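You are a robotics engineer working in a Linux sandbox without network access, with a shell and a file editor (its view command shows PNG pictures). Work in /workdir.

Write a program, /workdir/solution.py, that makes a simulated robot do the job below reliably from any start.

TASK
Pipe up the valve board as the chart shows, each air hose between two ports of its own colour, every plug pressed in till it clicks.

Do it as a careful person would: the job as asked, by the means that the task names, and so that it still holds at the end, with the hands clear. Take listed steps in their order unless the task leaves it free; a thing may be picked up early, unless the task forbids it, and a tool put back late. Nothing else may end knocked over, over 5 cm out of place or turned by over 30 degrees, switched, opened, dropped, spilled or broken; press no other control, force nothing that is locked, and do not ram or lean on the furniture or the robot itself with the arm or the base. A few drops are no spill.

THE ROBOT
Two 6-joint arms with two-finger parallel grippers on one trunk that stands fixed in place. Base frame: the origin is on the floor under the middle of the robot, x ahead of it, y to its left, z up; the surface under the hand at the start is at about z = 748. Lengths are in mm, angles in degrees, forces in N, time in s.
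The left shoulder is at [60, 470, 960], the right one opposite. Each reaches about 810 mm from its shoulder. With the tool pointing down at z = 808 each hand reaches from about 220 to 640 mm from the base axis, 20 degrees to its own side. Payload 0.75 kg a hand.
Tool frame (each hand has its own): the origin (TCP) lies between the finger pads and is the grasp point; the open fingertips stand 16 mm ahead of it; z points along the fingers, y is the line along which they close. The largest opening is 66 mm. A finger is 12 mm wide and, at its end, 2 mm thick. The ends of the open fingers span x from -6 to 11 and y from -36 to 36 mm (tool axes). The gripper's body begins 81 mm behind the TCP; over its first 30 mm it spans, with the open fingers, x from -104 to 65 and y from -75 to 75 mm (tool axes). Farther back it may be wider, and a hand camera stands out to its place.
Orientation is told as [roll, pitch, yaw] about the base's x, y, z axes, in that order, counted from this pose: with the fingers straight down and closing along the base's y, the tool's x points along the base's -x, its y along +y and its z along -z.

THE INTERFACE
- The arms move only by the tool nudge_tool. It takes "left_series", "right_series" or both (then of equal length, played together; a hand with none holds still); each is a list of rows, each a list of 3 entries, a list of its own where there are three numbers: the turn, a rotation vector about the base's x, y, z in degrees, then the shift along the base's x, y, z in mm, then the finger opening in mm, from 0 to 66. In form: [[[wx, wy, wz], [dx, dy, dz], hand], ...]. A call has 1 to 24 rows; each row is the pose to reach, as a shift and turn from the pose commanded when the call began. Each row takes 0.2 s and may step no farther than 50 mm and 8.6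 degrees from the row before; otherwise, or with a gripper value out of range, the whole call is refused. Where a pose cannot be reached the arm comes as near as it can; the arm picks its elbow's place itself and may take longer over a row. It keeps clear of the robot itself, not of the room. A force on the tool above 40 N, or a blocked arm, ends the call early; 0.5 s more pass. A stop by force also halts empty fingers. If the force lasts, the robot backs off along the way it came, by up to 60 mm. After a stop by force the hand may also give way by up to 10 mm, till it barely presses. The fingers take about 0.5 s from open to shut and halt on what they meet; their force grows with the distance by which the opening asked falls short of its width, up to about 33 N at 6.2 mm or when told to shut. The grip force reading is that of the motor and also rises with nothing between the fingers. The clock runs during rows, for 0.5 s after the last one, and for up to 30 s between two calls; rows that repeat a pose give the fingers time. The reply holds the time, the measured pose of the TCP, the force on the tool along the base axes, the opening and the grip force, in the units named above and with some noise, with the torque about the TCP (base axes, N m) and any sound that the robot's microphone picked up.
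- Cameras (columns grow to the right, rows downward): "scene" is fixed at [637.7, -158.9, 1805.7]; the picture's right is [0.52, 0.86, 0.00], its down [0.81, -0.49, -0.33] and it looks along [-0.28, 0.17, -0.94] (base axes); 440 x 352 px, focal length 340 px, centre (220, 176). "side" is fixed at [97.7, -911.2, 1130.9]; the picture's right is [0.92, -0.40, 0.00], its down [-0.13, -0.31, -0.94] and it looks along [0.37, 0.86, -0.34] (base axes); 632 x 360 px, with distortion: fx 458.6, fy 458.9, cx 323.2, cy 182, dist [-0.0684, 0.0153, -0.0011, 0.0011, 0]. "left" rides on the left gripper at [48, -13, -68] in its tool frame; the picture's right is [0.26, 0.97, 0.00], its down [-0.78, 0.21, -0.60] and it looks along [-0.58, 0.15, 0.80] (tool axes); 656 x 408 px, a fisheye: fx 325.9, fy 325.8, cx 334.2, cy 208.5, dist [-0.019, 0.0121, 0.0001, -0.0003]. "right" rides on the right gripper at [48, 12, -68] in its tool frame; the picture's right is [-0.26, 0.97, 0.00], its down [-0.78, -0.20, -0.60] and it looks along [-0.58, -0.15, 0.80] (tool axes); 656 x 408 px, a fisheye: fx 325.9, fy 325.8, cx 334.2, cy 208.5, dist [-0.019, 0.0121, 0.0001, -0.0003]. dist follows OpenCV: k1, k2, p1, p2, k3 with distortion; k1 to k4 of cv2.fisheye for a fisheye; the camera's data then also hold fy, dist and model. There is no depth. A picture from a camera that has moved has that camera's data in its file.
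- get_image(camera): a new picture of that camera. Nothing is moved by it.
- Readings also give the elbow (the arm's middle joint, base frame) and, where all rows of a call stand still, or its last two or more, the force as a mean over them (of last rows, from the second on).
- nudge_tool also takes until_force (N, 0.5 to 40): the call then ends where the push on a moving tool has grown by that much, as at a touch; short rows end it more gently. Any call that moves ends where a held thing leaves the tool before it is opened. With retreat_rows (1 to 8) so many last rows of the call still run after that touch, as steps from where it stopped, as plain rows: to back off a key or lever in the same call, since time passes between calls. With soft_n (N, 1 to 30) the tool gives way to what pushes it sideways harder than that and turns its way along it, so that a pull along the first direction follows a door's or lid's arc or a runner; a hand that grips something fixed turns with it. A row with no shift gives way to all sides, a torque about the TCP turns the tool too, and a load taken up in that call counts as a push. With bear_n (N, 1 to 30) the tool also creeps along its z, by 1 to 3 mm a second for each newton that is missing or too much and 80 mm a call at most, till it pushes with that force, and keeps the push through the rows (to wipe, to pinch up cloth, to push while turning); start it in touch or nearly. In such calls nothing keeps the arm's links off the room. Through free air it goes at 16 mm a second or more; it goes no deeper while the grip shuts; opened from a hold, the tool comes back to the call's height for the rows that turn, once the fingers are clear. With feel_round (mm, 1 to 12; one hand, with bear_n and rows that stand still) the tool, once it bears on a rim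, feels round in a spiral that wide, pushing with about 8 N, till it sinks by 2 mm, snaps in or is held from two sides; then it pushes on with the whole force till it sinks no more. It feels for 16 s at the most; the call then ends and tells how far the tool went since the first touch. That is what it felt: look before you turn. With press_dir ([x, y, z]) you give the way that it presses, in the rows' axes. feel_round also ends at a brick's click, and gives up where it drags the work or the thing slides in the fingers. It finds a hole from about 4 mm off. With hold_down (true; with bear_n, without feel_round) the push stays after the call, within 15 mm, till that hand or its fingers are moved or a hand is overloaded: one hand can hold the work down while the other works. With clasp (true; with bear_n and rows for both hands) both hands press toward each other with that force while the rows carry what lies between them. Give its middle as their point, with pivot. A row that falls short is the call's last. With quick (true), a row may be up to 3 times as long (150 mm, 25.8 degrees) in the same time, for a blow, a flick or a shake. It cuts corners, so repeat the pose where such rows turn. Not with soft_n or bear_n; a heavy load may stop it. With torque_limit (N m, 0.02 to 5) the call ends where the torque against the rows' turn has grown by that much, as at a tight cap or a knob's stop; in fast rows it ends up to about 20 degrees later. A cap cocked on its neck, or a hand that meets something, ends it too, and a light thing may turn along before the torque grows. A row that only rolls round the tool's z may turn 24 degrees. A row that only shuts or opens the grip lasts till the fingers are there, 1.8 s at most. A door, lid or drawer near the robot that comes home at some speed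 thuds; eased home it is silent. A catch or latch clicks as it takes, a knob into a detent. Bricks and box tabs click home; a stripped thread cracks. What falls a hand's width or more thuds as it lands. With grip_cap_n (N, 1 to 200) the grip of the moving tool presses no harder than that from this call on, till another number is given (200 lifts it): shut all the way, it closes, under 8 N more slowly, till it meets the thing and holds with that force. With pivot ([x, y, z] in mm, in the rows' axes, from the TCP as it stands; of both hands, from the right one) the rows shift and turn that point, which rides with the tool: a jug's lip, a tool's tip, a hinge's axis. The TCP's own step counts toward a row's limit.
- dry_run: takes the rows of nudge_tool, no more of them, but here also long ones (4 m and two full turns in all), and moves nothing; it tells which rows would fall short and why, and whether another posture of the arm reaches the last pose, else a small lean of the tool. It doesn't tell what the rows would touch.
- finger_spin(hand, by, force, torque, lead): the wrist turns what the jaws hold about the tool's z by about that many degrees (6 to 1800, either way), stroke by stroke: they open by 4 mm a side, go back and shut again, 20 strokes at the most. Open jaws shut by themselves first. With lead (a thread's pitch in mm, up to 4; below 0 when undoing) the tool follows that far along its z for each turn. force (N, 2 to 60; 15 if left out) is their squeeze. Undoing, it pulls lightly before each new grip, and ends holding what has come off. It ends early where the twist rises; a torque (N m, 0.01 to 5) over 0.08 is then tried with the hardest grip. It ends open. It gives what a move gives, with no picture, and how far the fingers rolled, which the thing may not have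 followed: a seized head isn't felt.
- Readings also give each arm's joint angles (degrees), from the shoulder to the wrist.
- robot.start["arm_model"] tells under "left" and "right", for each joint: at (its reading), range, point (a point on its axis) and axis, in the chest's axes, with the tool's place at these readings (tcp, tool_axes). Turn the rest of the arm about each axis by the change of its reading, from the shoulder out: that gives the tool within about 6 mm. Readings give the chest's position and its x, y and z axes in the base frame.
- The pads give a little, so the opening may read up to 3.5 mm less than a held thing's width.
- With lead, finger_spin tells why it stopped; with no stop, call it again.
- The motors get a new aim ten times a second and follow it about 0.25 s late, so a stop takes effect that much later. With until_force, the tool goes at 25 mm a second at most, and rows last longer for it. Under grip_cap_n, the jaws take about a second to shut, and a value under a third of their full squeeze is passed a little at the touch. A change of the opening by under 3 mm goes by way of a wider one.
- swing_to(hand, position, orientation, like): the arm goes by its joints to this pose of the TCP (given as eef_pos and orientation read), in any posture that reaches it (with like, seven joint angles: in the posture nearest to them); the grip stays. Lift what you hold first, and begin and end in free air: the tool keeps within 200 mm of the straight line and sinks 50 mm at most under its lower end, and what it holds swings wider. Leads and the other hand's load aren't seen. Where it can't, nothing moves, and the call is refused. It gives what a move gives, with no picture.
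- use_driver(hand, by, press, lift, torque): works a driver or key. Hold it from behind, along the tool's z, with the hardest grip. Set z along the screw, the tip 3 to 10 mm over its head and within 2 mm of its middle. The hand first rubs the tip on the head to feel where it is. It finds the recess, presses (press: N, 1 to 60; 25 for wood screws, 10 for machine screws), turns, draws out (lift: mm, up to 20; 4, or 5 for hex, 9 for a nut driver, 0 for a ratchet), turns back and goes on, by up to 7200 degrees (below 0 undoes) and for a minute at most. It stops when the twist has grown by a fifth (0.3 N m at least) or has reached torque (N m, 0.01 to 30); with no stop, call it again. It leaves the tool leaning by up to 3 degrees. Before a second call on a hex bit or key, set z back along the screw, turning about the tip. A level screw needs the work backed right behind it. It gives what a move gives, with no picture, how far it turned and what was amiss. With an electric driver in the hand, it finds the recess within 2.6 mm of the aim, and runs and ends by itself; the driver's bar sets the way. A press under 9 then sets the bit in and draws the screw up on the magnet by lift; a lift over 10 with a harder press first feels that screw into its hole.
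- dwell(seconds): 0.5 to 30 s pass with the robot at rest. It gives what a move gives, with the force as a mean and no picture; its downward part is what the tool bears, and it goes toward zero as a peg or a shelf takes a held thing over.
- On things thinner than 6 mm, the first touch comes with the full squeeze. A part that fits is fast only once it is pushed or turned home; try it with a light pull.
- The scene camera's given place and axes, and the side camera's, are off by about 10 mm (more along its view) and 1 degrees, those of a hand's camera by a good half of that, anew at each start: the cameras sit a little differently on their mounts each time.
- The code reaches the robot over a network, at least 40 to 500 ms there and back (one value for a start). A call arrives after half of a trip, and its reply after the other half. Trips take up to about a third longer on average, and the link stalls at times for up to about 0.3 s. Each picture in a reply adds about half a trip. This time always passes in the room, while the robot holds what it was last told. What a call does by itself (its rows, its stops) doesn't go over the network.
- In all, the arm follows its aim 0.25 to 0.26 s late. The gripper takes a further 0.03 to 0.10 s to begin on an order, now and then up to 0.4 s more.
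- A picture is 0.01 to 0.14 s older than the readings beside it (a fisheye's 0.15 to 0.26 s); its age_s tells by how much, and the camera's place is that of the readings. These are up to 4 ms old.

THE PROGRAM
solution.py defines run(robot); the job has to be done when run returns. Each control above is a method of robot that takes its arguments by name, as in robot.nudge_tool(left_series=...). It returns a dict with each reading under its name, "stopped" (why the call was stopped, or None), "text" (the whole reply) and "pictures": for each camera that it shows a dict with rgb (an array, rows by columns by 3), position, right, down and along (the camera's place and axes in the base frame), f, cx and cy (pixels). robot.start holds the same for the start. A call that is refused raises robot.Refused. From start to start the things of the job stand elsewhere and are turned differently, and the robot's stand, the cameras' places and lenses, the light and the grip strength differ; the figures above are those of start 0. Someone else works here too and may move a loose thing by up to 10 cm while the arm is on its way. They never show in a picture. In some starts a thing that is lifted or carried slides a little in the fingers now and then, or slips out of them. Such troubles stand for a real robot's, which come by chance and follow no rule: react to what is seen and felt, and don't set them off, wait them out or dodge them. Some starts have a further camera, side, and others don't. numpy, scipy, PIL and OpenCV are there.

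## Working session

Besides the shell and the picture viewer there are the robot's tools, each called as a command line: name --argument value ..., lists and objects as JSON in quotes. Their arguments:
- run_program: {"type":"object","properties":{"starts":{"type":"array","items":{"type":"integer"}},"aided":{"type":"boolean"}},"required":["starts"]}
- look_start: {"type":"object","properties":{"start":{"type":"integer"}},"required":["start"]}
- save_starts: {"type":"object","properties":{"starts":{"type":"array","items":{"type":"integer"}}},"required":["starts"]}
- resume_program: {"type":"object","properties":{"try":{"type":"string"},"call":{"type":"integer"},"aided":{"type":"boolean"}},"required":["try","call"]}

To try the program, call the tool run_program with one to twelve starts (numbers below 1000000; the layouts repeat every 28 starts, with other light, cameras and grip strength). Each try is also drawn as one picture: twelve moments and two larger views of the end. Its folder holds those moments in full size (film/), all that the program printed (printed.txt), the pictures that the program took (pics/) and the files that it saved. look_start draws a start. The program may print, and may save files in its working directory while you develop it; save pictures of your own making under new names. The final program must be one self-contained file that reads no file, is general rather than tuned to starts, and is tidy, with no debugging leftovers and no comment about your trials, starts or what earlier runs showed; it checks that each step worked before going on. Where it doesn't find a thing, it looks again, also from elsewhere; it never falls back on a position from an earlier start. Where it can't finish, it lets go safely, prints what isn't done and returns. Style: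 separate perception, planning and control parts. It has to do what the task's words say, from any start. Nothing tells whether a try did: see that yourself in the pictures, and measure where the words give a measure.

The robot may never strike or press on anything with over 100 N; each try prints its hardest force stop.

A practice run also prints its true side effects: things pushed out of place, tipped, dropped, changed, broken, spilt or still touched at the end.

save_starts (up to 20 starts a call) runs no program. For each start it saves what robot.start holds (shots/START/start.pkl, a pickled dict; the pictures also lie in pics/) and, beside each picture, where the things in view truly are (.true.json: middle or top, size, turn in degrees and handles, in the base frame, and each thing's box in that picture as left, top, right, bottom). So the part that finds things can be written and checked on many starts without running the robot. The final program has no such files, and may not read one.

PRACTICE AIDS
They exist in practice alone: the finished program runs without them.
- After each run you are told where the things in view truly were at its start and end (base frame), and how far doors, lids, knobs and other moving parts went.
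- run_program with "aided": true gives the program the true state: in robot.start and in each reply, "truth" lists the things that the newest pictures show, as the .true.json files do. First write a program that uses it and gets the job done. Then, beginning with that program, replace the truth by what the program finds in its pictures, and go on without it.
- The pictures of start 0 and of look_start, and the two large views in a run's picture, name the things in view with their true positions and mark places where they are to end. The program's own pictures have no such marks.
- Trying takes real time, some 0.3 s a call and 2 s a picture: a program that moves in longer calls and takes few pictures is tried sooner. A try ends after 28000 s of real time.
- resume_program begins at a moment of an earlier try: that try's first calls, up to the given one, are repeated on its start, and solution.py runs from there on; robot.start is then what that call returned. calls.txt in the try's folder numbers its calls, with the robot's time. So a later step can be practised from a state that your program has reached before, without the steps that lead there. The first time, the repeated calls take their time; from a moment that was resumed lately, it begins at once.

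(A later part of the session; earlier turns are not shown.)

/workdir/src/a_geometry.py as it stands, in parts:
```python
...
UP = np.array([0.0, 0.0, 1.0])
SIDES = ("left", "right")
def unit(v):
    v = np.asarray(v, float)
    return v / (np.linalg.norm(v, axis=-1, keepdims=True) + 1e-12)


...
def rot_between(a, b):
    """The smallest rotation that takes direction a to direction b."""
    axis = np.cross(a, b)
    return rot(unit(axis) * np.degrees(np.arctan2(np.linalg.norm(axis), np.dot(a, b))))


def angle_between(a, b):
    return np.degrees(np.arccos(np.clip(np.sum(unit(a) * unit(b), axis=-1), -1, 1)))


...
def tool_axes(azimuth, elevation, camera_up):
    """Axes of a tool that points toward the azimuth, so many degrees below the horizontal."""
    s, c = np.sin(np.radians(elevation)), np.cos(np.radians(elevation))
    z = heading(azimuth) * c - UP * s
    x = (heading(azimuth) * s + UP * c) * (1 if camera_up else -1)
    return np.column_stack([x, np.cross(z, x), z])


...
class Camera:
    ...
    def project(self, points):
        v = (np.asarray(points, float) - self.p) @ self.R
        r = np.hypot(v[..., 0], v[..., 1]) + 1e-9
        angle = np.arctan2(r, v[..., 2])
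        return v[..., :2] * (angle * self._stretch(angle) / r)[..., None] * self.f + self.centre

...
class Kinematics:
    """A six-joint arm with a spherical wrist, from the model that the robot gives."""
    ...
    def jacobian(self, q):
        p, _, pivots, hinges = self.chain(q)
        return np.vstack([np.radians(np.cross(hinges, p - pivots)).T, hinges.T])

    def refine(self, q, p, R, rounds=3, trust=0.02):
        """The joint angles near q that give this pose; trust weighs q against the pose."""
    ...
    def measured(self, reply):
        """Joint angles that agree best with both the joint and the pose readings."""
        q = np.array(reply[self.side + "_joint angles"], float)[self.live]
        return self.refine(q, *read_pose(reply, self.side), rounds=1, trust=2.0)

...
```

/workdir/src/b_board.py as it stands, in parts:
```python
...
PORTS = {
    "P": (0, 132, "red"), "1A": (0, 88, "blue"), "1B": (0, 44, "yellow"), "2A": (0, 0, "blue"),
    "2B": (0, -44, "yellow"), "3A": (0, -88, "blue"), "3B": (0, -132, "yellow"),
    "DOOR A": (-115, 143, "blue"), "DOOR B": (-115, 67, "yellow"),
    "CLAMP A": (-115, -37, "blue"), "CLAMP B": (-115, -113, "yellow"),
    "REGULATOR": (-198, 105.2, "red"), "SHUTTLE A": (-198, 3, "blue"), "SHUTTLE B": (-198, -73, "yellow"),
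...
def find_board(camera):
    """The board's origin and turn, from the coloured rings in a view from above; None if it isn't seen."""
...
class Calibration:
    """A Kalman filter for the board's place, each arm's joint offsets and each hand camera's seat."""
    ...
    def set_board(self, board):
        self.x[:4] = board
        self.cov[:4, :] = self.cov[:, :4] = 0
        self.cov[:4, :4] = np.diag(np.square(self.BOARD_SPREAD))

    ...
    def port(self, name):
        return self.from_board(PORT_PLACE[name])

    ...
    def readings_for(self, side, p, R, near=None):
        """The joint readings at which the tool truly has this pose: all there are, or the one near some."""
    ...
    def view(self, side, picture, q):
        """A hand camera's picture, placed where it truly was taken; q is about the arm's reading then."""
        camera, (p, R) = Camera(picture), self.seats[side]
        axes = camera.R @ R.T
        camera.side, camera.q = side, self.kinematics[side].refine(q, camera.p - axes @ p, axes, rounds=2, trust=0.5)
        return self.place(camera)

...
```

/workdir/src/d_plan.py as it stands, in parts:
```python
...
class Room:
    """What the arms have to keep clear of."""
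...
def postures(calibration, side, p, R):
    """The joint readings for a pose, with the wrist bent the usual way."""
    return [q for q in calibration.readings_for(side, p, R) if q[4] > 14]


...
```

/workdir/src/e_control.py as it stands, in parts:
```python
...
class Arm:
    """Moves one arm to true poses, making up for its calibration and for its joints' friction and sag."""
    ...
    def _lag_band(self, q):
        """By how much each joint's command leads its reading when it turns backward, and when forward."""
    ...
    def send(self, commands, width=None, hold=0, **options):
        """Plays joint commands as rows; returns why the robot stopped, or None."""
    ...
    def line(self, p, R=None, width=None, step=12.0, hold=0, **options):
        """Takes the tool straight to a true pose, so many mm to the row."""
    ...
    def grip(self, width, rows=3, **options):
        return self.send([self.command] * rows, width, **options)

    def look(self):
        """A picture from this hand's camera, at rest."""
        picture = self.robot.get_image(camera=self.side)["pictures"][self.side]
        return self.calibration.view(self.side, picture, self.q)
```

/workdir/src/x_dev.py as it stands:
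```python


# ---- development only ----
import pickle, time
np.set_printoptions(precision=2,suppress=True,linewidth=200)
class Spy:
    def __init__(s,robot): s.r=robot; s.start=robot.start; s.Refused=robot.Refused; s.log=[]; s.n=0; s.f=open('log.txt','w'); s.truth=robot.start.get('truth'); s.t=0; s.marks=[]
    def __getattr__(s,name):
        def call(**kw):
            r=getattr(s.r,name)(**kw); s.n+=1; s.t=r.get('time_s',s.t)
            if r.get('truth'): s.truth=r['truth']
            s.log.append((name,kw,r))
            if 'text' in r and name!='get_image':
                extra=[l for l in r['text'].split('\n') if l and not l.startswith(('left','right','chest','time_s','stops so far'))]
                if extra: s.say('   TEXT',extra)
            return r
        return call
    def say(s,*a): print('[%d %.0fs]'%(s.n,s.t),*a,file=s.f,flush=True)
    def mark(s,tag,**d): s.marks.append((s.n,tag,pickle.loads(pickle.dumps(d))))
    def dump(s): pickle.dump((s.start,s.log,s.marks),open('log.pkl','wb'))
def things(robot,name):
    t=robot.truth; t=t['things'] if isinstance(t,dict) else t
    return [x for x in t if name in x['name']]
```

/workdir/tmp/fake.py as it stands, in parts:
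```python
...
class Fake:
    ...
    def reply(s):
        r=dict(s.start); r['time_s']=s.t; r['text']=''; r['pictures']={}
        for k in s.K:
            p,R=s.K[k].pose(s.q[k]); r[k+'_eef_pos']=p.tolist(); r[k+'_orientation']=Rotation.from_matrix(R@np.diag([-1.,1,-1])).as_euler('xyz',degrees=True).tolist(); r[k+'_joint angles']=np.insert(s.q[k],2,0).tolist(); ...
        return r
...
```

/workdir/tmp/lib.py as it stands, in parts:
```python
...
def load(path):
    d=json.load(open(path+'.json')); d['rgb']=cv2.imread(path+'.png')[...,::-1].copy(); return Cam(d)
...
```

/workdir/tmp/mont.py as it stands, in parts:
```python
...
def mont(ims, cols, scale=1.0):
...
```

View /workdir/tmp/a.png

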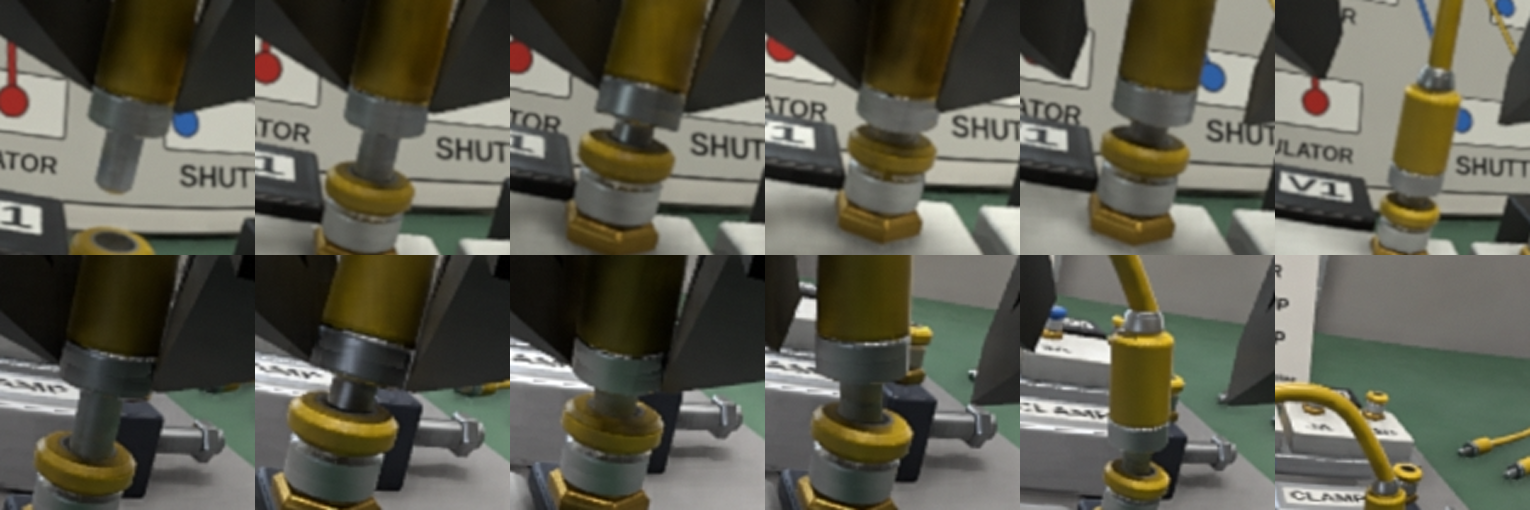

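```bash
cd /workdir && sed -n '1,6p;98,106p' runs/007_start2/calls.txt | cut -c1-150; wc -l runs/007_start2/calls.txt; grep -n "at 8 \[0\|at 8 \[ 0\|at -5 \[ 0\|at -5 \[0\|at 14" runs/007_start2/log.txt runs/007_start5/log.txt| cut -c1-150; ls -la runs/007_start2/log.pkl
python3 - <<'EOF'
import pickle,numpy as np
np.set_printoptions(precision=2,suppress=True,linewidth=200)
G={}; exec(open('/workdir/src/a_geometry.py').read(),G)
for s,rng in((2,range(100,115)),(5,range(101,117))):
    start,log,marks=pickle.load(open(f'/workdir/runs/007_start{s}/log.pkl','rb'))
    K=G['Kinematics'](start,'left'); cmd=None
    for i,(n,kw,r) in enumerate(log):
        if n=='swing_to' and kw['hand']=='left':
            cmd=G['read_pose']({'left_eef_pos':kw['position'],'left_orientation':kw['orientation']},'left')
        if n=='nudge_tool' and 'left_series' in kw:
            w,d,g=kw['left_series'][-1]; cmd=(cmd[0]+d,G['rot'](w)@cmd[1])
            if i in rng:
                q=K.measured(r); qc=K.refine(q,*cmd,rounds=5); J=K.jacobian(q); F=np.array(r['left_contact_force']); T=np.array(r['left_torque'])
                tau=np.degrees(J[:3]).T@F/1000+J[3:].T@T
                print(s,i+1,'lag',qc-q,'tau',-tau,'F',F)
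    print('Jz',np.degrees(J[2])/1000,'q',q)
EOF
```

```text
1 2.5 s swing_to
2 3.5 s swing_to
3 6.1 s nudge_tool
4 8.6 s nudge_tool
5 8.8 s get_image
6 12.5 s nudge_tool
98 152.9 s nudge_tool
99 154.2 s nudge_tool
100 155.1 s nudge_tool
101 156.4 s nudge_tool
102 157.7 s nudge_tool
103 157.9 s get_image
104 159.5 s nudge_tool
105 161.0 s nudge_tool
106 162.7 s nudge_tool
127 runs/007_start2/calls.txt
runs/007_start2/log.txt:24:[51 104s] at 14 [0. 0.] tip [-0.15  1.79 13.08] tilt [-0.21  0.25] F [-6.6, 7.6, 6.7] w 12.7 None
runs/007_start2/log.txt:41:[70 123s] at 8 [0.68 1.88] tip [-1.81  2.81  4.82] tilt [-0.4   0.32] F [-1.5, 0.0, -7.6] w 12.7 None
runs/007_start2/log.txt:45:[74 128s] at -5 [0.68 1.88] tip [ 1.63 -0.86 -0.57] tilt [ 0.59 -0.14] F [-6.0, 5.3, 6.5] w 12.7 None
runs/007_start2/log.txt:46:[76 130s] at 8 [0.68 1.88] tip [-0.8  1.1  5.7] tilt [-0.05  0.27] F [9.1, -10.4, -10.5] w 12.7 None
runs/007_start2/log.txt:65:[98 153s] at 8 [ 0. -0.] tip [-0.66  1.32  8.15] tilt [-0.19 -0.04] F [-10.0, 8.5, 4.9] w 12.7 None
runs/007_start2/log.txt:69:[102 158s] at -5 [ 0. -0.] tip [ 1.17 -0.6  -1.37] tilt [ 0.36 -0.2 ] F [-2.8, 4.5, 7.1] w 12.7 None
runs/007_start2/log.txt:80:[114 178s] at -5 [0. 0.] tip [-0.15  0.41 -8.2 ] tilt [-0.16  0.08] F [18.7, -15.2, -17.2] w 11.2 None
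runs/007_start5/log.txt:24:[52 98s] at 14 [0. 0.] tip [-1.2   0.1  13.58] tilt [-0.07  0.11] F [-2.6, 8.2, 4.9] w 13.0 None
runs/007_start5/log.txt:65:[99 141s] at 8 [ 0. -0.] tip [-1.24  0.95  7.27] tilt [-0.13 -0.11] F [-4.6, 11.7, 5.3] w 12.9 None
runs/007_start5/log.txt:69:[103 145s] at -5 [ 0. -0.] tip [ 0.98 -0.22 -3.64] tilt [ 0.2  -0.03] F [-3.1, 11.5, 4.5] w 12.9 None
runs/007_start5/log.txt:80:[115 163s] at -5 [0. 0.] tip [  0.43   0.68 -10.7 ] tilt [-0.11  0.27] F [8.1, -19.7, -14.9] w 13.0 None
-rw-r--r-- 1 agent agent 28596829 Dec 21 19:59 runs/007_start2/log.pkl
2 101 lag [ 0.09 -0.22 -0.59  0.14  0.1  -0.15] tau [ 0.97  2.77 -0.83 -0.19 -0.49 -0.03] F [-6.1  7.8  7.1]
2 102 lag [ 0.09  0.01 -0.34 -0.28 -0.11  0.18] tau [ 0.83  3.32  0.63 -0.01 -0.57 -0.03] F [-2.8  4.5  7.1]
2 104 lag [ 0.07  0.05 -0.29 -0.31 -0.21  0.37] tau [ 0.33  3.   -0.08 -0.05 -0.92 -0.  ] F [-5.9  5.2  6.6]
2 105 lag [ 0.03  0.28 -0.38 -0.44 -0.27  0.44] tau [ 0.1   4.56 -0.24 -0.11 -1.12  0.02] F [-9.4  7.4 10.6]
2 106 lag [-0.02  0.37 -0.51 -0.4  -0.3   0.48] tau [ 0.74  6.23 -1.63 -0.35 -1.07  0.01] F [-15.1  14.6  16.1]
2 107 lag [-0.01  0.53 -0.49  0.15 -0.42  0.05] tau [-0.36  5.77 -0.4  -0.24 -1.19 -0.11] F [-12.9   9.2  13.4]
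2 108 lag [ 0.01  0.85 -0.31 -1.07 -0.34  1.25] tau [ 0.83  5.88 -0.79 -0.21 -1.43  0.02] F [-12.5  12.   14.1]
2 109 lag [-0.04  1.22 -0.14 -0.49 -0.54  0.63] tau [ 0.99  7.94  2.42  0.26 -1.58  0.03] F [-5.6  7.2 15.8]
2 110 lag [ 0.    1.42 -0.42 -0.35 -0.54  0.56] tau [ 0.82  7.6   0.24  0.03 -1.83  0.1 ] F [-12.6  12.3  16.8]
2 111 lag [ 0.19  1.75 -0.48  0.18 -0.5   0.34] tau [-0.21  9.92  0.34 -0.08 -2.1  -0.02] F [-18.2  14.1  22. ]
2 113 lag [ 0.22 -2.63  0.19  0.16  0.01 -0.01] tau [-0.63 -3.9   2.47  0.4   0.64 -0.01] F [ 13.6 -13.2 -11.5]
2 114 lag [ 0.13 -3.04  0.2   0.23 -0.1  -0.5 ] tau [ 0.29 -6.54  2.15  0.36  0.95  0.  ] F [ 18.7 -15.2 -17.2]
2 115 lag [ 0.11 -3.45  0.22  0.54 -0.19 -0.72] tau [ 0.05 -6.91  1.87  0.36  0.95 -0.  ] F [ 17.9 -15.2 -18. ]
Jz [-0.   -0.59 -0.35 -0.05  0.1  -0.  ] q [  46.66   39.6    96.93 -111.71   21.28  129.09]
5 102 lag [-0.15 -0.38 -0.73 -0.19  0.07 -0.02] tau [ 1.03  1.62 -2.02 -0.56 -1.32 -0.09] F [-4.  11.9  5.6]
5 103 lag [-0.08 -0.23 -0.6  -0.38 -0.15  0.29] tau [ 1.41  1.12 -2.12 -0.45 -1.43 -0.01] F [-3.1 11.5  4.5]
5 105 lag [ 0.08 -0.05 -0.32 -0.37 -0.21  0.17] tau [-0.07  2.5  -0.28 -0.14 -1.14 -0.04] F [-4.   6.2  6.1]
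5 106 lag [ 0.16  0.1  -0.25 -0.36 -0.26  0.27] tau [ 0.29  4.23  0.8   0.13 -0.98 -0.01] F [-2.6  6.2  9. ]
5 107 lag [ 0.17  0.2  -0.39 -0.54 -0.28  0.63] tau [ 2.06  4.12 -0.94 -0.25 -2.15 -0.03] F [-3.2 13.5 10.5]
5 108 lag [ 0.16  0.42 -0.47 -0.9  -0.28  1.03] tau [ 1.13  5.09 -0.49 -0.18 -1.78  0.01] F [-4.5 13.4 12.4]
5 109 lag [ 0.18  0.58 -0.52 -0.01 -0.5   0.25] tau [ 0.85  5.88  0.01  0.   -1.79  0.06] F [-4.8 13.1 13.7]
5 110 lag [ 0.14  0.84 -0.47 -0.61 -0.77  0.73] tau [ 2.08  6.14 -2.14 -0.43 -3.15  0.12] F [-7.6 22.6 16.5]
5 111 lag [ 0.15  1.15 -0.21 -0.12 -0.94  0.47] tau [ 1.32  8.91  0.19  0.13 -2.94  0.1 ] F [-7.3 19.5 20.4]
5 112 lag [ 0.14  1.33 -0.34  0.05 -1.18  0.43] tau [ 1.41  8.68 -0.48  0.05 -3.36  0.15] F [-8.5 21.7 20.5]
5 114 lag [ 0.27 -3.17  0.29  0.5  -0.08 -0.63] tau [-0.51 -4.34  2.9   0.71  2.12 -0.07] F [  9.2 -20.7 -13.2]
5 115 lag [ 0.26 -3.38  0.09  0.6   0.41 -0.73] tau [-0.86 -5.51  1.94  0.48  2.28 -0.06] F [  8.1 -19.7 -14.9]
5 116 lag [ 0.17 -3.57  0.11 -0.24  0.57  0.04] tau [-0.36 -5.87  1.45  0.18  2.72 -0.15] F [  9.  -18.1 -15.2]
Jz [-0.   -0.59 -0.34 -0.08  0.06  0.  ] q [ 73.88  43.36  88.19 -82.09  34.64 112.74]
```

```bash
cd /workdir && cat > tmp/embed7.py <<'EOF'
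import pickle,sys,base64,zlib,numpy as np,re
run,n,expf=sys.argv[1],int(sys.argv[2]),sys.argv[3]
G={}; exec(open('/workdir/src/a_geometry.py').read(),G)
start,log,marks=pickle.load(open(f'/workdir/runs/{run}/log.pkl','rb'))
cmd={}
for nm,kw,r in log[:n]:
    for s in('left','right'):
        if nm=='swing_to' and kw['hand']==s: cmd[s]=G['read_pose']({s+'_eef_pos':kw['position'],s+'_orientation':kw['orientation']},s)
        if nm=='nudge_tool' and s+'_series' in kw:
            w,d,g=kw[s+'_series'][-1]; cmd[s]=(cmd[s][0]+d,G['rot'](w)@cmd[s][1])
st=dict(start); st['pictures']={k:dict(v,rgb=np.zeros((2,2,3),np.uint8)) for k,v in start['pictures'].items()}
txt=open(f'/workdir/runs/{run}/log.txt').read(); m=re.search(r'\] ([0-9A-Z ]+) (-?\d+) port \[(.*?)\]',txt)
S=dict(start=st,cmd=cmd,marks={t:d for k,t,d in marks if k<=n},name=m.group(1),az=int(m.group(2)),run=run)
src=''.join(open('/workdir/src/'+f).read() for f in('a_geometry.py','b_board.py','d_plan.py','e_control.py','x_dev.py'))
src+='\nimport base64,zlib\nS=pickle.loads(zlib.decompress(base64.b64decode(%r)))\n'%base64.b64encode(zlib.compress(pickle.dumps(S))).decode()
open('/workdir/solution.py','w').write(src+open(expf).read())
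EOF
cat > src/x_exp2.py <<'EOF'
def run(robot):
    import os; print('can read',os.path.exists('/workdir/runs/007_start2/log.pkl'),os.getcwd())
    robot=Spy(robot)
    try: exp(robot)
    finally: robot.dump()
COMP=np.array([0.5,0.23,0.25,0.8,0.42,0.8])
def exp(robot):
    say=robot.say
    K={s:Kinematics(S['start'],s) for s in SIDES}; C=Calibration(S['start'],K); C.x=S['marks']['cal']['x']; C.cov=S['marks']['cal']['cov']; room=Room(C)
    A={s:Arm(robot,s,room) for s in SIDES}
    for s in SIDES: A[s].command=K[s].refine(A[s].q,*S['cmd'][s],rounds=6)
    a=A['left']; a.width=0
    g,d=S['marks']['grip']['g'],S['marks']['grip']['d']; tip=g+24*d
    R=tool_axes(S['az'],36,False); R=rot_between(R@d,-UP)@R; port=C.port(S['name'])+np.array([1.0,-0.5,0])
    def tell(tag,look=False):
        if look: a.look()
        P,Rm=a.pose; t=[(np.array(t['centre'])-port,t['tilt']) for t in robot.truth if 'plug' in t['name'] and np.linalg.norm(np.array(t['centre'])-port)<45]
        say(tag,'tip',P+Rm@tip-port,'grip',(P+Rm@g-port)[:2],'F',a.reply['left_contact_force'],'w',a.opening,'lag',a.command-a.q,t)
    for h in(3,-2,-5): a.line(port+UP*h-R@tip,R,step=2); tell(h,h==-5)
    P,Rm=a.pose; base=P+Rm@tip; band=a.command-a.q; 
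    for F in(3,6,9,12,15,18,21,24,27,30,33):
        P,Rm=a.pose; base[2]=(P+Rm@tip)[2]-1
        q=C.readings_for('left',base-R@tip,R,a.q); J=K['left'].jacobian(q)
        f=np.array([0,0,-F]); tau=(np.degrees(J[:3]).T@f+J[3:].T@np.cross(R@tip,f))/1000
        low,high=a._lag_band(q); lag=np.where(tau>0,high,low)*np.minimum(1,np.abs(tau)/0.3)+(low+high)/2*(1-np.minimum(1,np.abs(tau)/0.3))
        st=a.send([q+lag+COMP*tau]*2); tell(F,F%6==0)
        if st or 'click' in a.reply['text']: break
    tell('end',True)
    for h in(-9,-5,-1,3): a.line(port+UP*h-R@tip,R,step=3); tell(h)
    a.line(port+UP*-9-R@tip,R,step=3); a.grip(30); tell('open',True)
EOF
python3 tmp/embed7.py 007_start2 98 src/x_exp2.py; wc -c solution.py
```

```text
55816 solution.py
```

resume_program --try "007_start2" --call 98 --aided true

```text
start 2: the program ran to its end; ended at 180 s after 28 calls; force stops 0; side effects: none; picture: runs/008_start2/film.png
truly, at the start (base frame, mm): red air hose middle [324.0, 426.0, 744.0]; red hose plug middle [279.0, 315.0, 746.0], turned -11.0 degrees; red hose plug middle [324.0, 306.0, 746.0], turned -11.0 degrees; blue air hose middle [404.0, 396.0, 744.0]; blue hose plug middle [372.0, 281.0, 746.0], turned -5.0 degrees; blue hose plug middle [418.0, 278.0, 746.0], turned -5.0 degrees; yellow air hose middle [317.0, -290.0, 744.0]; yellow hose plug middle [327.0, -170.0, 746.0], turned -16.0 degrees; yellow hose plug middle [371.0, -183.0, 746.0], turned -16.0 degrees; blue air hose middle [402.0, -329.0, 744.0]; blue hose plug middle [421.0, -211.0, 746.0], turned -20.0 degrees; blue hose plug middle [464.0, -227.0, 746.0], turned -20.0 degrees; yellow air hose middle [477.0, 414.0, 744.0]; yellow hose plug middle [469.0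, 294.0, 746.0], turned 7.0 degrees; yellow hose plug middle [514.0, 300.0, 746.0], turned 7.0 degrees; blue air hose middle [621.0, 402.0, 744.0]
truly, at the end (base frame, mm): red air hose middle [324.0, 426.0, 744.0]; red hose plug middle [279.0, 315.0, 746.0], turned -11.0 degrees; red hose plug middle [324.0, 306.0, 746.0], turned -11.0 degrees; blue air hose middle [404.0, 396.0, 744.0]; blue hose plug middle [372.0, 281.0, 746.0], turned -5.0 degrees; blue hose plug middle [418.0, 278.0, 746.0], turned -5.0 degrees; yellow air hose middle [317.0, -290.0, 744.0]; yellow hose plug middle [327.0, -170.0, 746.0], turned -16.0 degrees; yellow hose plug middle [371.0, -183.0, 746.0], turned -16.0 degrees; blue air hose middle [402.0, -329.0, 744.0]; blue hose plug middle [421.0, -211.0, 746.0], turned -20.0 degrees; blue hose plug middle [464.0, -227.0, 746.0], turned -20.0 degrees; yellow air hose middle [575.0, 136.0, 898.0]; yellow hose plug middle [562.0, 148.0, 767.0], turned 175.0 degrees; yellow hose plug middle [533.0, 94.0, 805.0], turned 178.0 degrees; blue air hose middle [621.0, 402.0, 744.0]
can read True /workdir/runs/008_start2
```

```bash
cd /workdir && cut -c1-260 runs/008_start2/log.txt
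```

```text
[1 153s] 3 tip [-0.21  0.73  2.35] grip [-0.14  0.65] F [-7.7, 6.7, 6.3] w 12.9 lag [-0.13 -0.29 -0.63 -1.19 -0.09  1.  ] [(array([ 1.68,  3.03, 18.53]), 0)]
[2 154s] -2 tip [ 0.46 -0.08 -0.41] grip [ 0.5  -0.06] F [-8.2, 7.1, 6.8] w 12.9 lag [-0.05 -0.09 -0.53 -1.    0.47  0.89] [(array([ 2.68,  2.03, 16.53]), 0)]
[4 155s] -5 tip [ 1.1  -0.71 -2.02] grip [ 0.94 -0.62] F [-4.3, 4.5, 10.1] w 12.9 lag [ 0.02 -0.08 -0.19 -0.03  0.15 -0.11] [(array([ 3.68,  2.03, 14.53]), 1)]
[5 157s] 3 tip [ 0.7  -0.31 -3.45] grip [ 0.66 -0.36] F [-0.3, 0.6, 6.0] w 12.9 lag [-0.03  0.14  0.22  0.46 -0.32 -0.29] [(array([ 2.68,  2.03, 13.53]), 2)]
[7 158s] 6 tip [ 0.49 -0.18 -4.36] grip [ 0.51 -0.29] F [-0.8, 2.0, 8.1] w 12.9 lag [-0.02  0.67  0.55 -0.11 -0.3   0.63] [(array([ 2.68,  2.03, 12.53]), 2)]
[8 159s] 9 tip [ 0.61 -0.43 -5.91] grip [ 0.63 -0.49] F [5.9, -3.1, 9.1] w 12.9 lag [ 0.02  0.99  0.82  0.57 -0.36  0.03] [(array([ 2.68,  2.03, 10.53]), 2)]
[9 160s]    TEXT ['heard: snap']
[10 160s] 12 tip [ 0.3  -0.72 -9.85] grip [ 0.37 -0.71] F [10.7, -8.5, 9.4] w 12.9 lag [ 0.07  1.13  1.06  1.68 -0.39 -1.09] [(array([2.68, 2.03, 7.53]), 2)]
[11 162s] 15 tip [ -0.1   -0.07 -10.46] grip [ 0.01 -0.1 ] F [11.9, -8.6, 13.6] w 12.9 lag [ 0.03  2.07  1.22  0.22 -0.47  0.45] [(array([2.68, 2.03, 6.53]), 0)]
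[13 163s] 18 tip [ -0.    -0.31 -10.64] grip [ 0.06 -0.29] F [7.4, -5.7, 19.9] w 12.9 lag [ 0.07  2.54  1.38  1.16 -0.57 -0.27] [(array([2.68, 2.03, 6.53]), 1)]
[14 164s] 21 tip [ -0.06  -0.26 -10.66] grip [-0.02 -0.27] F [9.9, -6.0, 20.2] w 12.9 lag [ 0.07  2.98  1.62  1.32 -0.72 -0.2 ] [(array([2.68, 2.03, 6.53]), 1)]
[16 165s] 24 tip [ -0.01  -0.38 -10.7 ] grip [ 0.02 -0.32] F [11.2, -8.4, 23.9] w 12.7 lag [ 0.06  3.37  1.86  1.75 -0.93 -0.69] [(array([2.68, 2.03, 6.53]), 1)]
[17 167s] 27 tip [ -0.51  -0.19 -11.22] grip [-0.49 -0.24] F [11.6, -6.6, 24.1] w 12.6 lag [-0.    3.77  2.1   1.54 -1.13 -0.19] [(array([2.68, 2.03, 6.53]), 2)]
[19 168s] 30 tip [ -0.7   -0.18 -11.42] grip [-0.65 -0.16] F [16.8, -13.9, 26.9] w 12.6 lag [-0.01  4.25  2.32  1.63 -1.29 -0.42] [(array([1.68, 2.03, 6.53]), 2)]
[20 169s] 33 tip [ -3.53   1.05 -14.19] grip [-3.26  0.9 ] F [14.7, -9.8, 27.5] w 12.6 lag [-0.17  4.7   2.31  0.46 -1.36  0.73] [(array([1.68, 2.03, 6.53]), 4)]
[21 169s] end tip [ -3.53   1.05 -14.19] grip [-3.26  0.9 ] F [14.7, -9.8, 27.5] w 12.6 lag [-0.17  4.7   2.31  0.46 -1.36  0.73] [(array([1.68, 2.03, 6.53]), 5)]
[22 171s] -9 tip [ -2.81   1.11 -13.45] grip [-2.53  1.08] F [-2.7, -0.5, -9.7] w 12.6 lag [-0.2  -2.71 -0.94 -0.81  0.43  0.19] [(array([2.68, 2.03, 7.53]), 2)]
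[23 172s] -5 tip [ -2.4    1.02 -12.61] grip [-2.18  0.91] F [8.1, -7.6, -15.1] w 12.8 lag [-0.13 -3.31 -0.91  1.09  0.42 -1.3 ] [(array([2.68, 2.03, 7.53]), 0)]
[24 174s] -1 tip [ -2.98   1.61 -12.4 ] grip [-2.59  1.34] F [7.1, -10.4, -16.7] w 12.8 lag [-0.14 -3.69 -0.7   0.13  0.43 -0.36] [(array([1.68, 2.03, 7.53]), 2)]
[25 176s] 3 tip [ -4.36   2.05 -11.83] grip [-3.78  1.63] F [8.2, -8.3, -18.5] w 12.7 lag [-0.28 -3.99 -0.45 -1.39  0.46  0.91] [(array([1.68, 3.03, 8.53]), 6)]
[28 179s] open tip [ -1.71  -0.04 -11.39] grip [-1.61  0.12] F [-1.4, 0.9, 0.6] w 30.6 lag [-0.1  -0.36 -0.93  1.21  0.47 -1.7 ] [(array([2.68, 2.03, 8.53]), 1)]
```

```bash
cd /workdir && python3 -c "import mujoco" 2>&1 | tail -1; python3 -c "import numba" 2>&1 | tail -1; which gcc g++ cc clang; python3 - <<'EOF'
import pickle,numpy as np
np.set_printoptions(precision=0,suppress=True,linewidth=220)
for s in (2,5,0):
    start,log,marks=pickle.load(open(f'/workdir/runs/007_start{s}/log.pkl','rb'))
    print('==',s); last=None
    for i,(n,kw,r) in enumerate(log):
        if n=='get_image' and i>40 and (i<60 or i>116):
            for t in r['truth']:
                if t['name']=='yellow air hose' and t['centre'][2]>752:
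                    c=np.array(t['corners'])
                    if last is None or np.abs(c-last).max()>8: print(i+1,' '.join(str(x) for x in c), [(p['centre'],p['tilt'],p['yaw']) for p in r['truth'] if p['name']=='yellow hose plug' and min(np.linalg.norm(c[[0,-1]]-p['centre'],axis=1))<30])
                    last=c
EOF
```

```text
ModuleNotFoundError: No module named 'numba'
== 2
47 [478. 488. 781.] [464. 316. 752.] [515. 325. 866.] [504. 488. 798.] []
52 [532.  96. 851.] [534.  96. 873.] [596. 204. 962.] [596. 205. 953.] [([532.0, 96.0, 827.0], 2, -169.0)]
119 [532.  95. 831.] [532.  95. 831.] [620. 166. 952.] [620. 166. 952.] [([532.0, 94.0, 808.0], 2, 162.0)]
== 5
48 [471. 428. 803.] [477. 264. 866.] [523. 258. 752.] [501. 426. 783.] []
53 [299.  33. 813.] [333. -72. 855.] [458. 132. 769.] [458. 132. 769.] [([476.0, 145.0, 759.0], 65, 109.0)]
120 [290.  53. 801.] [336. -66. 834.] [457. 135. 770.] [457. 135. 770.] [([476.0, 146.0, 759.0], 64, 88.0)]
122 [284.  57. 793.] [336. -67. 834.] [457. 134. 770.] [302.  94. 796.] []
== 0
47 [456. 218. 754.] [500. 215. 867.] [528. 378. 804.] [502. 384. 788.] [([452.0, 195.0, 748.0], 76, -120.0)]
51 [532.  -7. 850.] [532.  -7. 850.] [593. 103. 959.] [593. 104. 951.] [([533.0, -6.0, 826.0], 1, -169.0)]
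60 [537.  -9. 839.] [537.  -9. 839.] [581. 101. 953.] [581. 101. 953.] [([537.0, -9.0, 815.0], 0, -162.0)]
118 [450. 117. 893.] [547.   0. 806.] [566.  49. 771.] [451. 119. 884.] []
120 [446. 116. 922.] [539.   6. 806.] [551.  65. 779.] [452. 127. 901.] []
122 [411. 105. 798.] [545.  -1. 788.] [577.  45. 773.] [426. 133. 783.] []which: no gcc in (/usr/local/sbin:/usr/local/bin:/usr/sbin:/usr/bin:/sbin:/bin)
which: no g++ in (/usr/local/sbin:/usr/local/bin:/usr/sbin:/usr/bin:/sbin:/bin)
which: no cc in (/usr/local/sbin:/usr/local/bin:/usr/sbin:/usr/bin:/sbin:/bin)
which: no clang in (/usr/local/sbin:/usr/local/bin:/usr/sbin:/usr/bin:/sbin:/bin)
```

View /workdir/runs/007_start5/film.png

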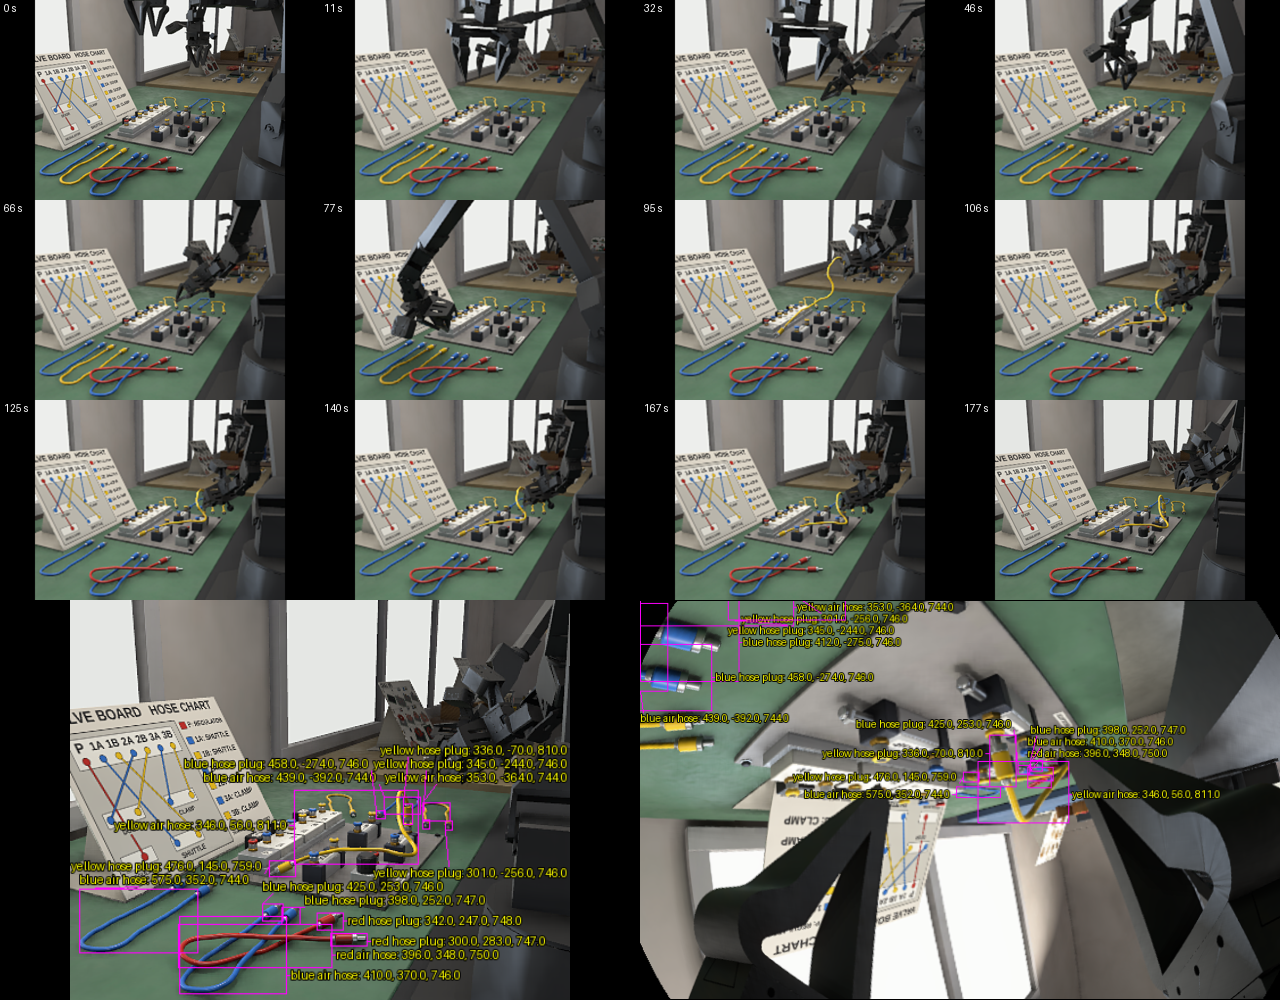

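```bash
cd /workdir && python3 -c "import mujoco; print(mujoco.__version__)"; python3 -m pip list 2>/dev/null | head -40; nproc; free -g | head -2
```

```text
3.10.0
2
               total        used        free      shared  buff/cache   available
Mem:               3           0           3           0           0           3
```

```bash
cd /workdir && cat tmp/lib.py | head -30; cat > tmp/reach.py <<'EOF'
import pickle,numpy as np,json
G={}; exec(''.join(open('/workdir/src/'+f).read() for f in('a_geometry.py','b_board.py','d_plan.py')),G); globals().update(G)
boards=[]
for s in range(28):
    st=pickle.load(open(f'/workdir/shots/{s}/start.pkl','rb'))
    K={k:Kinematics(st,k) for k in SIDES}; C=Calibration(st,K)
    b=find_board(C.view('right',st['pictures']['right'],K['right'].measured(st)))
    boards.append(b)
boards=np.array(boards); np.save('tmp/boards.npy',boards); print(np.round(boards[:,[0,1,3]]).astype(int).tolist())
print(K['left'].limits.tolist(),K['left'].pivots.round().tolist(),K['left'].tcp.round())
d=np.array([.82,0,.573]); tip=np.array([1.5,0,11.2])+24*d
for side in SIDES:
  for name in PORTS:
    rs=[]
    for b in boards:
        C.set_board(b); ok=[]
        for az in range(-140,141,10):
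            R=tool_axes(az,35,False)
            if all(any(q[4]>20 and q[2]>12 for q in postures(C,side,C.port(name)+UP*h-R@tip,R)) for h in(-10,70)): ok.append(az)
        rs.append(ok)
    n=np.array([len(r) for r in rs]); common=[a for a in range(-140,141,10) if sum(a in r for r in rs)>=25]
    print(side,name,'layouts ok',(n>0).sum(),'common',common)
EOF
python3 tmp/reach.py
```

```text
import numpy as np, cv2, pickle, json
from scipy.spatial.transform import Rotation as Rot
from scipy.optimize import least_squares
np.set_printoptions(precision=2,suppress=True,linewidth=200)
R0=np.diag([-1.,1,-1])
def rpy2R(o): return Rot.from_euler('xyz',o,degrees=True).as_matrix()@R0
def rv(v): return Rot.from_rotvec(np.array(v,float),degrees=True).as_matrix()
def torv(R): return Rot.from_matrix(R).as_rotvec(degrees=True)
def orth(M):
    u,_,vt=np.linalg.svd(M); return u@vt
class Cam:
    def __init__(s,d):
        s.d=d; s.rgb=d.get('rgb'); s.p=np.array(d['position'],float); s.R=orth(np.array([d['right'],d['down'],d['along']],float).T)
        s.f=np.array([d['f'],d.get('fy',d['f'])]); s.c=np.array([d['cx'],d['cy']]); s.k=np.array(d.get('dist',[0]*5),float); s.model=d.get('model','pin')
    def moved(s,x):
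        c=Cam.__new__(Cam); c.__dict__.update(s.__dict__); c.p=s.p+x[:3]; c.R=rv(x[3:6])@s.R; return c
    def proj(s,P):
        q=(np.asarray(P,float)-s.p)@s.R
        if s.model=='fisheye':
            r=np.hypot(q[...,0],q[...,1])+1e-9; t=np.arctan2(r,q[...,2]); t2=t*t
            td=t*(1+t2*(s.k[0]+t2*(s.k[1]+t2*(s.k[2]+t2*s.k[3]))))
            return q[...,:2]*(td/r)[...,None]*s.f+s.c
        x=q[...,0]/q[...,2]; y=q[...,1]/q[...,2]; r2=x*x+y*y; k=s.k
        g=1+r2*(k[0]+r2*(k[1]+r2*k[4]))
        return np.stack([x*g+2*k[2]*x*y+k[3]*(r2+2*x*x),y*g+k[2]*(r2+2*y*y)+2*k[3]*x*y],-1)*s.f+s.c
    def ray(s,uv):
        m=(np.asarray(uv,float)-s.c)/s.f
        if s.model=='fisheye':
            td=np.linalg.norm(m,axis=-1)+1e-12; t=td.copy()
            for _ in range(6):
[[529, -62, 0], [590, -66, -2], [532, 65, -2], [516, -34, 0], [539, -34, -2], [549, -3, 0], [527, -7, 0], [531, -54, 2], [523, -27, -1], [527, -38, 1], [506, 48, 1], [604, -78, 1], [531, -36, 1], [515, -93, -2], [529, -46, 1], [530, -33, 2], [522, -65, -5], [573, -13, 0], [540, -38, 0], [587, -139, -5], [530, -67, -2], [529, 44, -1], [544, -66, 0], [541, -11, -4], [583, -108, 3], [543, -98, -2], [538, -8, -1], [524, -47, 0]]
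[[-175.0, 175.0], [-104.0, 70.0], [2.0, 178.0], [-175.0, 175.0], [-105.0, 126.0], [-175.0, 175.0]] [[60.0, 470.0, 912.0], [60.0, 470.0, 960.0], [120.0, 470.0, 1260.0], [120.0, 470.0, 1460.0], [120.0, 470.0, 1560.0], [120.0, 470.0, 1665.0]] [ 119.  470. 1760.]
left P layouts ok 28 common [-90, -80, -70, -60, -10, 0, 10]
left 1A layouts ok 28 common [-80, -70, -10, 0]
left 1B layouts ok 27 common [-70]
left 2A layouts ok 23 common []
left 2B layouts ok 19 common []
left 3A layouts ok 6 common []
left 3B layouts ok 3 common []
left DOOR A layouts ok 28 common [-120, -110, -100, -90, -80, -70, -20, -10, 0, 10, 20, 30]
left DOOR B layouts ok 28 common [-110, -100, -90, -80, -30, -20, -10, 0, 10]
left CLAMP A layouts ok 27 common [-90, -80, -30, -20]
left CLAMP B layouts ok 21 common []
left REGULATOR layouts ok 28 common [-140, -130, -120, -110, -100, -90, -80, -30, -20, -10, 0, 10, 20, 30]
left SHUTTLE A layouts ok 28 common [-120, -110, -100, -90, -40, -30, -20, -10, 0]
left SHUTTLE B layouts ok 28 common [-100, -90, -40, -30]
right P layouts ok 17 common []
right 1A layouts ok 24 common []
right 1B layouts ok 27 common [70, 80]
right 2A layouts ok 28 common [0, 10, 70, 80, 90]
right 2B layouts ok 28 common [-10, 0, 10, 60, 70, 80, 90]
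right 3A layouts ok 28 common [-20, -10, 0, 10, 60, 70, 80, 90, 100]
right 3B layouts ok 28 common [-40, -30, -20, -10, 0, 60, 70, 80, 90, 100]
right DOOR A layouts ok 26 common [30, 80]
right DOOR B layouts ok 28 common [0, 10, 20, 30, 80, 90, 100, 110]
right CLAMP A layouts ok 28 common [-30, -20, -10, 0, 10, 20, 70, 80, 90, 100, 110, 120, 130]
right CLAMP B layouts ok 28 common [-50, -40, -30, -20, -10, 0, 10, 20, 60, 70, 80, 90, 100, 110, 120, 130, 140]
right REGULATOR layouts ok 28 common [10, 20, 30, 90, 100, 110, 120]
right SHUTTLE A layouts ok 28 common [-30, -20, -10, 0, 10, 20, 30, 80, 90, 100, 110, 120, 130, 140]
right SHUTTLE B layouts ok 28 common [-60, -50, -40, -30, -20, -10, 0, 10, 20, 30, 70, 80, 90, 100, 110, 120, 130, 140]
```

```bash
cd /workdir && sed -n '14,26p' runs/007_start20/log.txt | cut -c1-200; for s in 0 13; do sed -n '14,21p' runs/007_start$s/log.txt | cut -c1-170; done; ls runs/007_start20/pics/*left.png | tail -5; python3 - <<'EOF'
import cv2,numpy as np,sys,glob
sys.path.insert(0,'tmp'); from mont import mont
ims=[cv2.imread(f) for f in sorted(glob.glob('runs/007_start20/pics/*_left.png'))[-4:]]
cv2.imwrite('tmp/a.png',mont(ims,2,0.9))
EOF
```

```text
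[34 76s] plug {'name': 'yellow hose plug', 'centre': [451.0, 160.0, 746.0], 'size': [14.0, 12.0, 38.0], 'yaw': 4.0, 'tilt': 90, 'foot_top_z': [737.0, 755.0]} table 741.3138682509795
[39 86s] h 8 [-1.1  -0.27  8.14] [0.12 0.12 0.14] 30.0 0.1 [-9.0, 4.3, 5.9]
[40 87s] h 4 [-0.18 -0.66  4.25] [0.14 0.17 0.27] 30.0 0.1 [-10.2, 4.1, 6.7]
[41 88s] h 1 [ 0.06 -0.58  1.68] [0.16 0.13 0.24] 30.0 0.1 [-10.1, 5.8, 6.3]
[42 89s] h -1 [ 1.39 -1.07  1.09] [-0.03 -0.29  0.3 ] 30.0 0.0 [-2.1, 1.1, 5.1]
[43 90s] h -3 [ 1.53 -1.62  0.23] [-0.5  -0.31  0.32] 29.8 0.0 [-6.6, 1.6, 8.3]
[44 92s] grip [ 0.14 -2.25  0.05] 13.1 24.2
[45 92s] in hand [-0.47  0.    9.94] [0.81 0.   0.58]
[46 94s]    TEXT ['heard: thud']
[47 94s] 1B -60 port [537.04  -8.16 796.31]
[48 95s]    TEXT ['stopped in row 1 (left hand): the held thing left the tool; the commanded pose is now the measured one']
[34 76s] plug {'name': 'yellow hose plug', 'centre': [502.0, 191.0, 746.0], 'size': [14.0, 12.0, 38.0], 'yaw': -8.0, 'tilt': 90, 'foot_top_z': [737.0, 755.0]} table 740.7
[39 85s] h 8 [-0.83  0.42  8.46] [0.08 0.04 0.14] 30.2 0.0 [-12.0, 4.7, 5.4]
[40 86s] h 4 [-0.06  0.48  3.76] [0.2  0.02 0.15] 30.2 0.1 [-13.4, 4.5, 5.8]
[41 87s] h 1 [-0.06  0.18  1.17] [ 0.2  -0.04  0.09] 30.2 0.1 [-11.0, 4.1, 5.7]
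[42 88s] h -1 [0.74 0.04 0.3 ] [-0.19  0.1   0.01] 30.1 0.3 [-16.4, 5.3, 8.3]
[43 89s] h -3 [ 1.03 -0.07  0.38] [-0.36 -0.06 -0.08] 30.4 1.6 [3.9, 3.1, 9.0]
[44 90s] grip [ 0.3  -0.58  0.21] 13.0 32.6
[45 90s] in hand [ 0.84  0.   11.07] [0.81 0.   0.58]
[30 71s] plug {'name': 'yellow hose plug', 'centre': [447.0, 155.0, 746.0], 'size': [14.0, 12.0, 38.0], 'yaw': -2.0, 'tilt': 90, 'foot_top_z': [737.0, 755.0]} table 742.2
[35 80s] h 8 [-0.41 -0.76  8.98] [-0.02  0.18  0.  ] 29.8 0.0 [-10.5, 4.7, 6.5]
[36 81s] h 4 [-0.04 -0.61  4.91] [-0.14 -0.01 -0.06] 29.8 0.1 [-5.3, 2.6, 6.2]
[37 82s] h 1 [-0.13  0.12  1.13] [-0.09  0.11 -0.02] 29.8 0.0 [-9.3, 4.0, 6.6]
[38 83s] h -1 [ 0.89 -0.1   1.16] [-0.22 -0.08  0.1 ] 30.0 1.0 [-6.7, 5.0, 7.5]
[39 84s] h -3 [ 1.15 -0.26  1.17] [-0.25 -0.08  0.19] 30.3 1.1 [-7.3, 5.4, 10.4]
[40 86s] grip [ 1.44 -0.71  1.08] 12.5 32.8
[41 86s] in hand [ 0.28  0.   11.71] [0.82 0.   0.58]
runs/007_start20/pics/043_left.png
runs/007_start20/pics/048_left.png
runs/007_start20/pics/050_left.png
runs/007_start20/pics/058_left.png
runs/007_start20/pics/061_left.png
```

View /workdir/tmp/a.png

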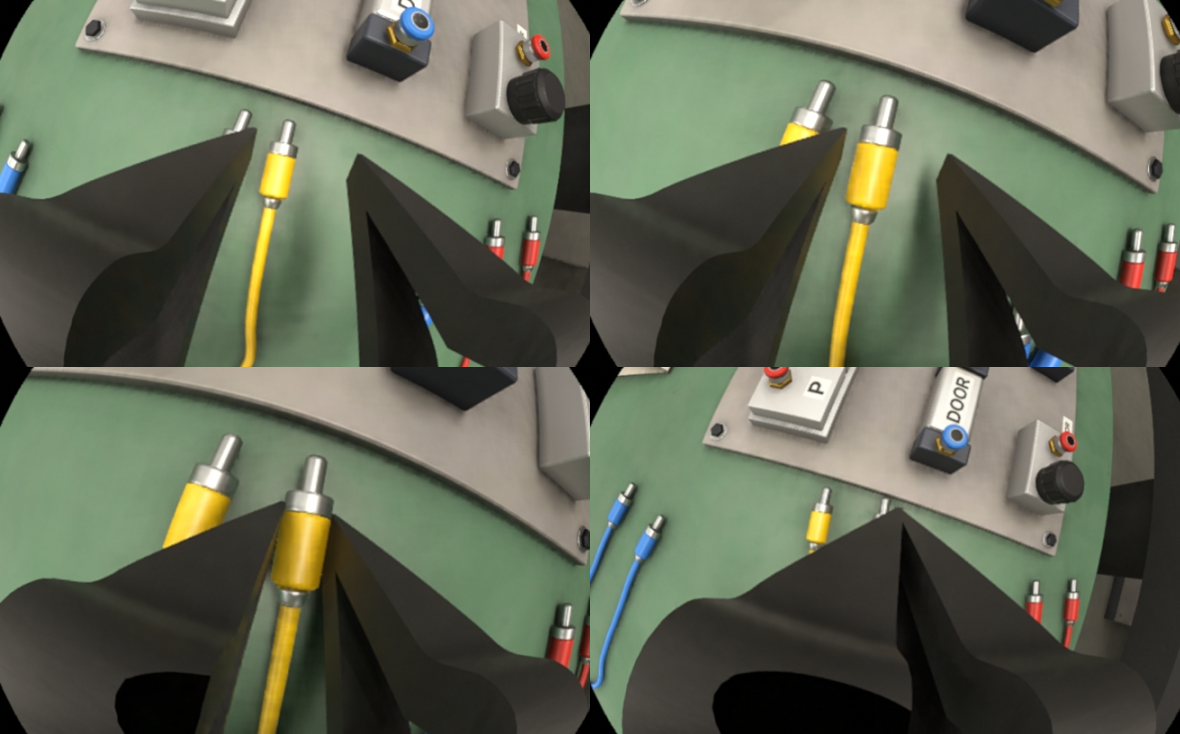

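```bash
cd /workdir && cat > tmp/dv.py <<'EOF'
# dev helpers
import pickle,numpy as np,cv2,sys,glob,json,os
sys.path.insert(0,'/workdir/tmp'); from mont import mont
np.set_printoptions(precision=2,suppress=True,linewidth=200)
for f in('a_geometry.py','b_board.py','c_plugs.py','d_plan.py'):
    if os.path.exists('/workdir/src/'+f): exec(compile(open('/workdir/src/'+f).read(),f,'exec'))
def load7(s):
    start,log,marks=pickle.load(open(f'/workdir/runs/007_start{s}/log.pkl','rb'))
    K={k:Kinematics(start,k) for k in SIDES}; C=Calibration(start,K); M={t:d for k,t,d in marks}; C.x=M['cal']['x']; C.cov=M['cal']['cov']
    V={}; last=start
    for i,(n,kw,r) in enumerate(log):
        if n!='get_image': last=r
        elif kw['camera'] in SIDES:
            c=kw['camera']; v=C.view(c,r['pictures'][c],K[c].measured(last)); v.width=last[c+'_width']; v.truth=r['truth']; V[i+1]=v
    return C,V,M,{t:k for k,t,d in marks}
def rectify(v,c,a,s=(-25,30),t=12,k=12):
    n=unit(np.cross(a,c-v.p)); S,T=np.meshgrid(np.arange(s[1],s[0],-1/k),np.arange(-t,t,1/k),indexing='ij')
    px=v.project(c+S[...,None]*a+T[...,None]*n).astype(np.float32)
    return cv2.remap(v.rgb,px[...,0],px[...,1],cv2.INTER_CUBIC)[...,::-1].copy()
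EOF
python3 - <<'EOF'
exec(open('/workdir/tmp/dv.py').read())
ims=[]
for s in(0,2,5,13,20):
    C,V,M,N=load7(s); c,a=M['pre']['c'],M['pre']['ax']; v=V[N['pre']+1]
    im=rectify(v,c,a,k=12)
    for t in(-6,6,-2.75,2.75): cv2.line(im,(int((t+12)*12),0),(int((t+12)*12),15),(0,0,255),1)
    ims.append(im); print(np.linalg.norm(c-v.p),angle_between(a,c-v.p))
cv2.imwrite('/workdir/tmp/a.png',mont(ims,5))
EOF
```

```text
119.81555097413887 84.75326928983701
106.93652409410326 83.95787482555387
96.71497573784771 81.66350427667105
101.73214029607207 90.07357074568512
98.24402503187913 88.09419529864407
```

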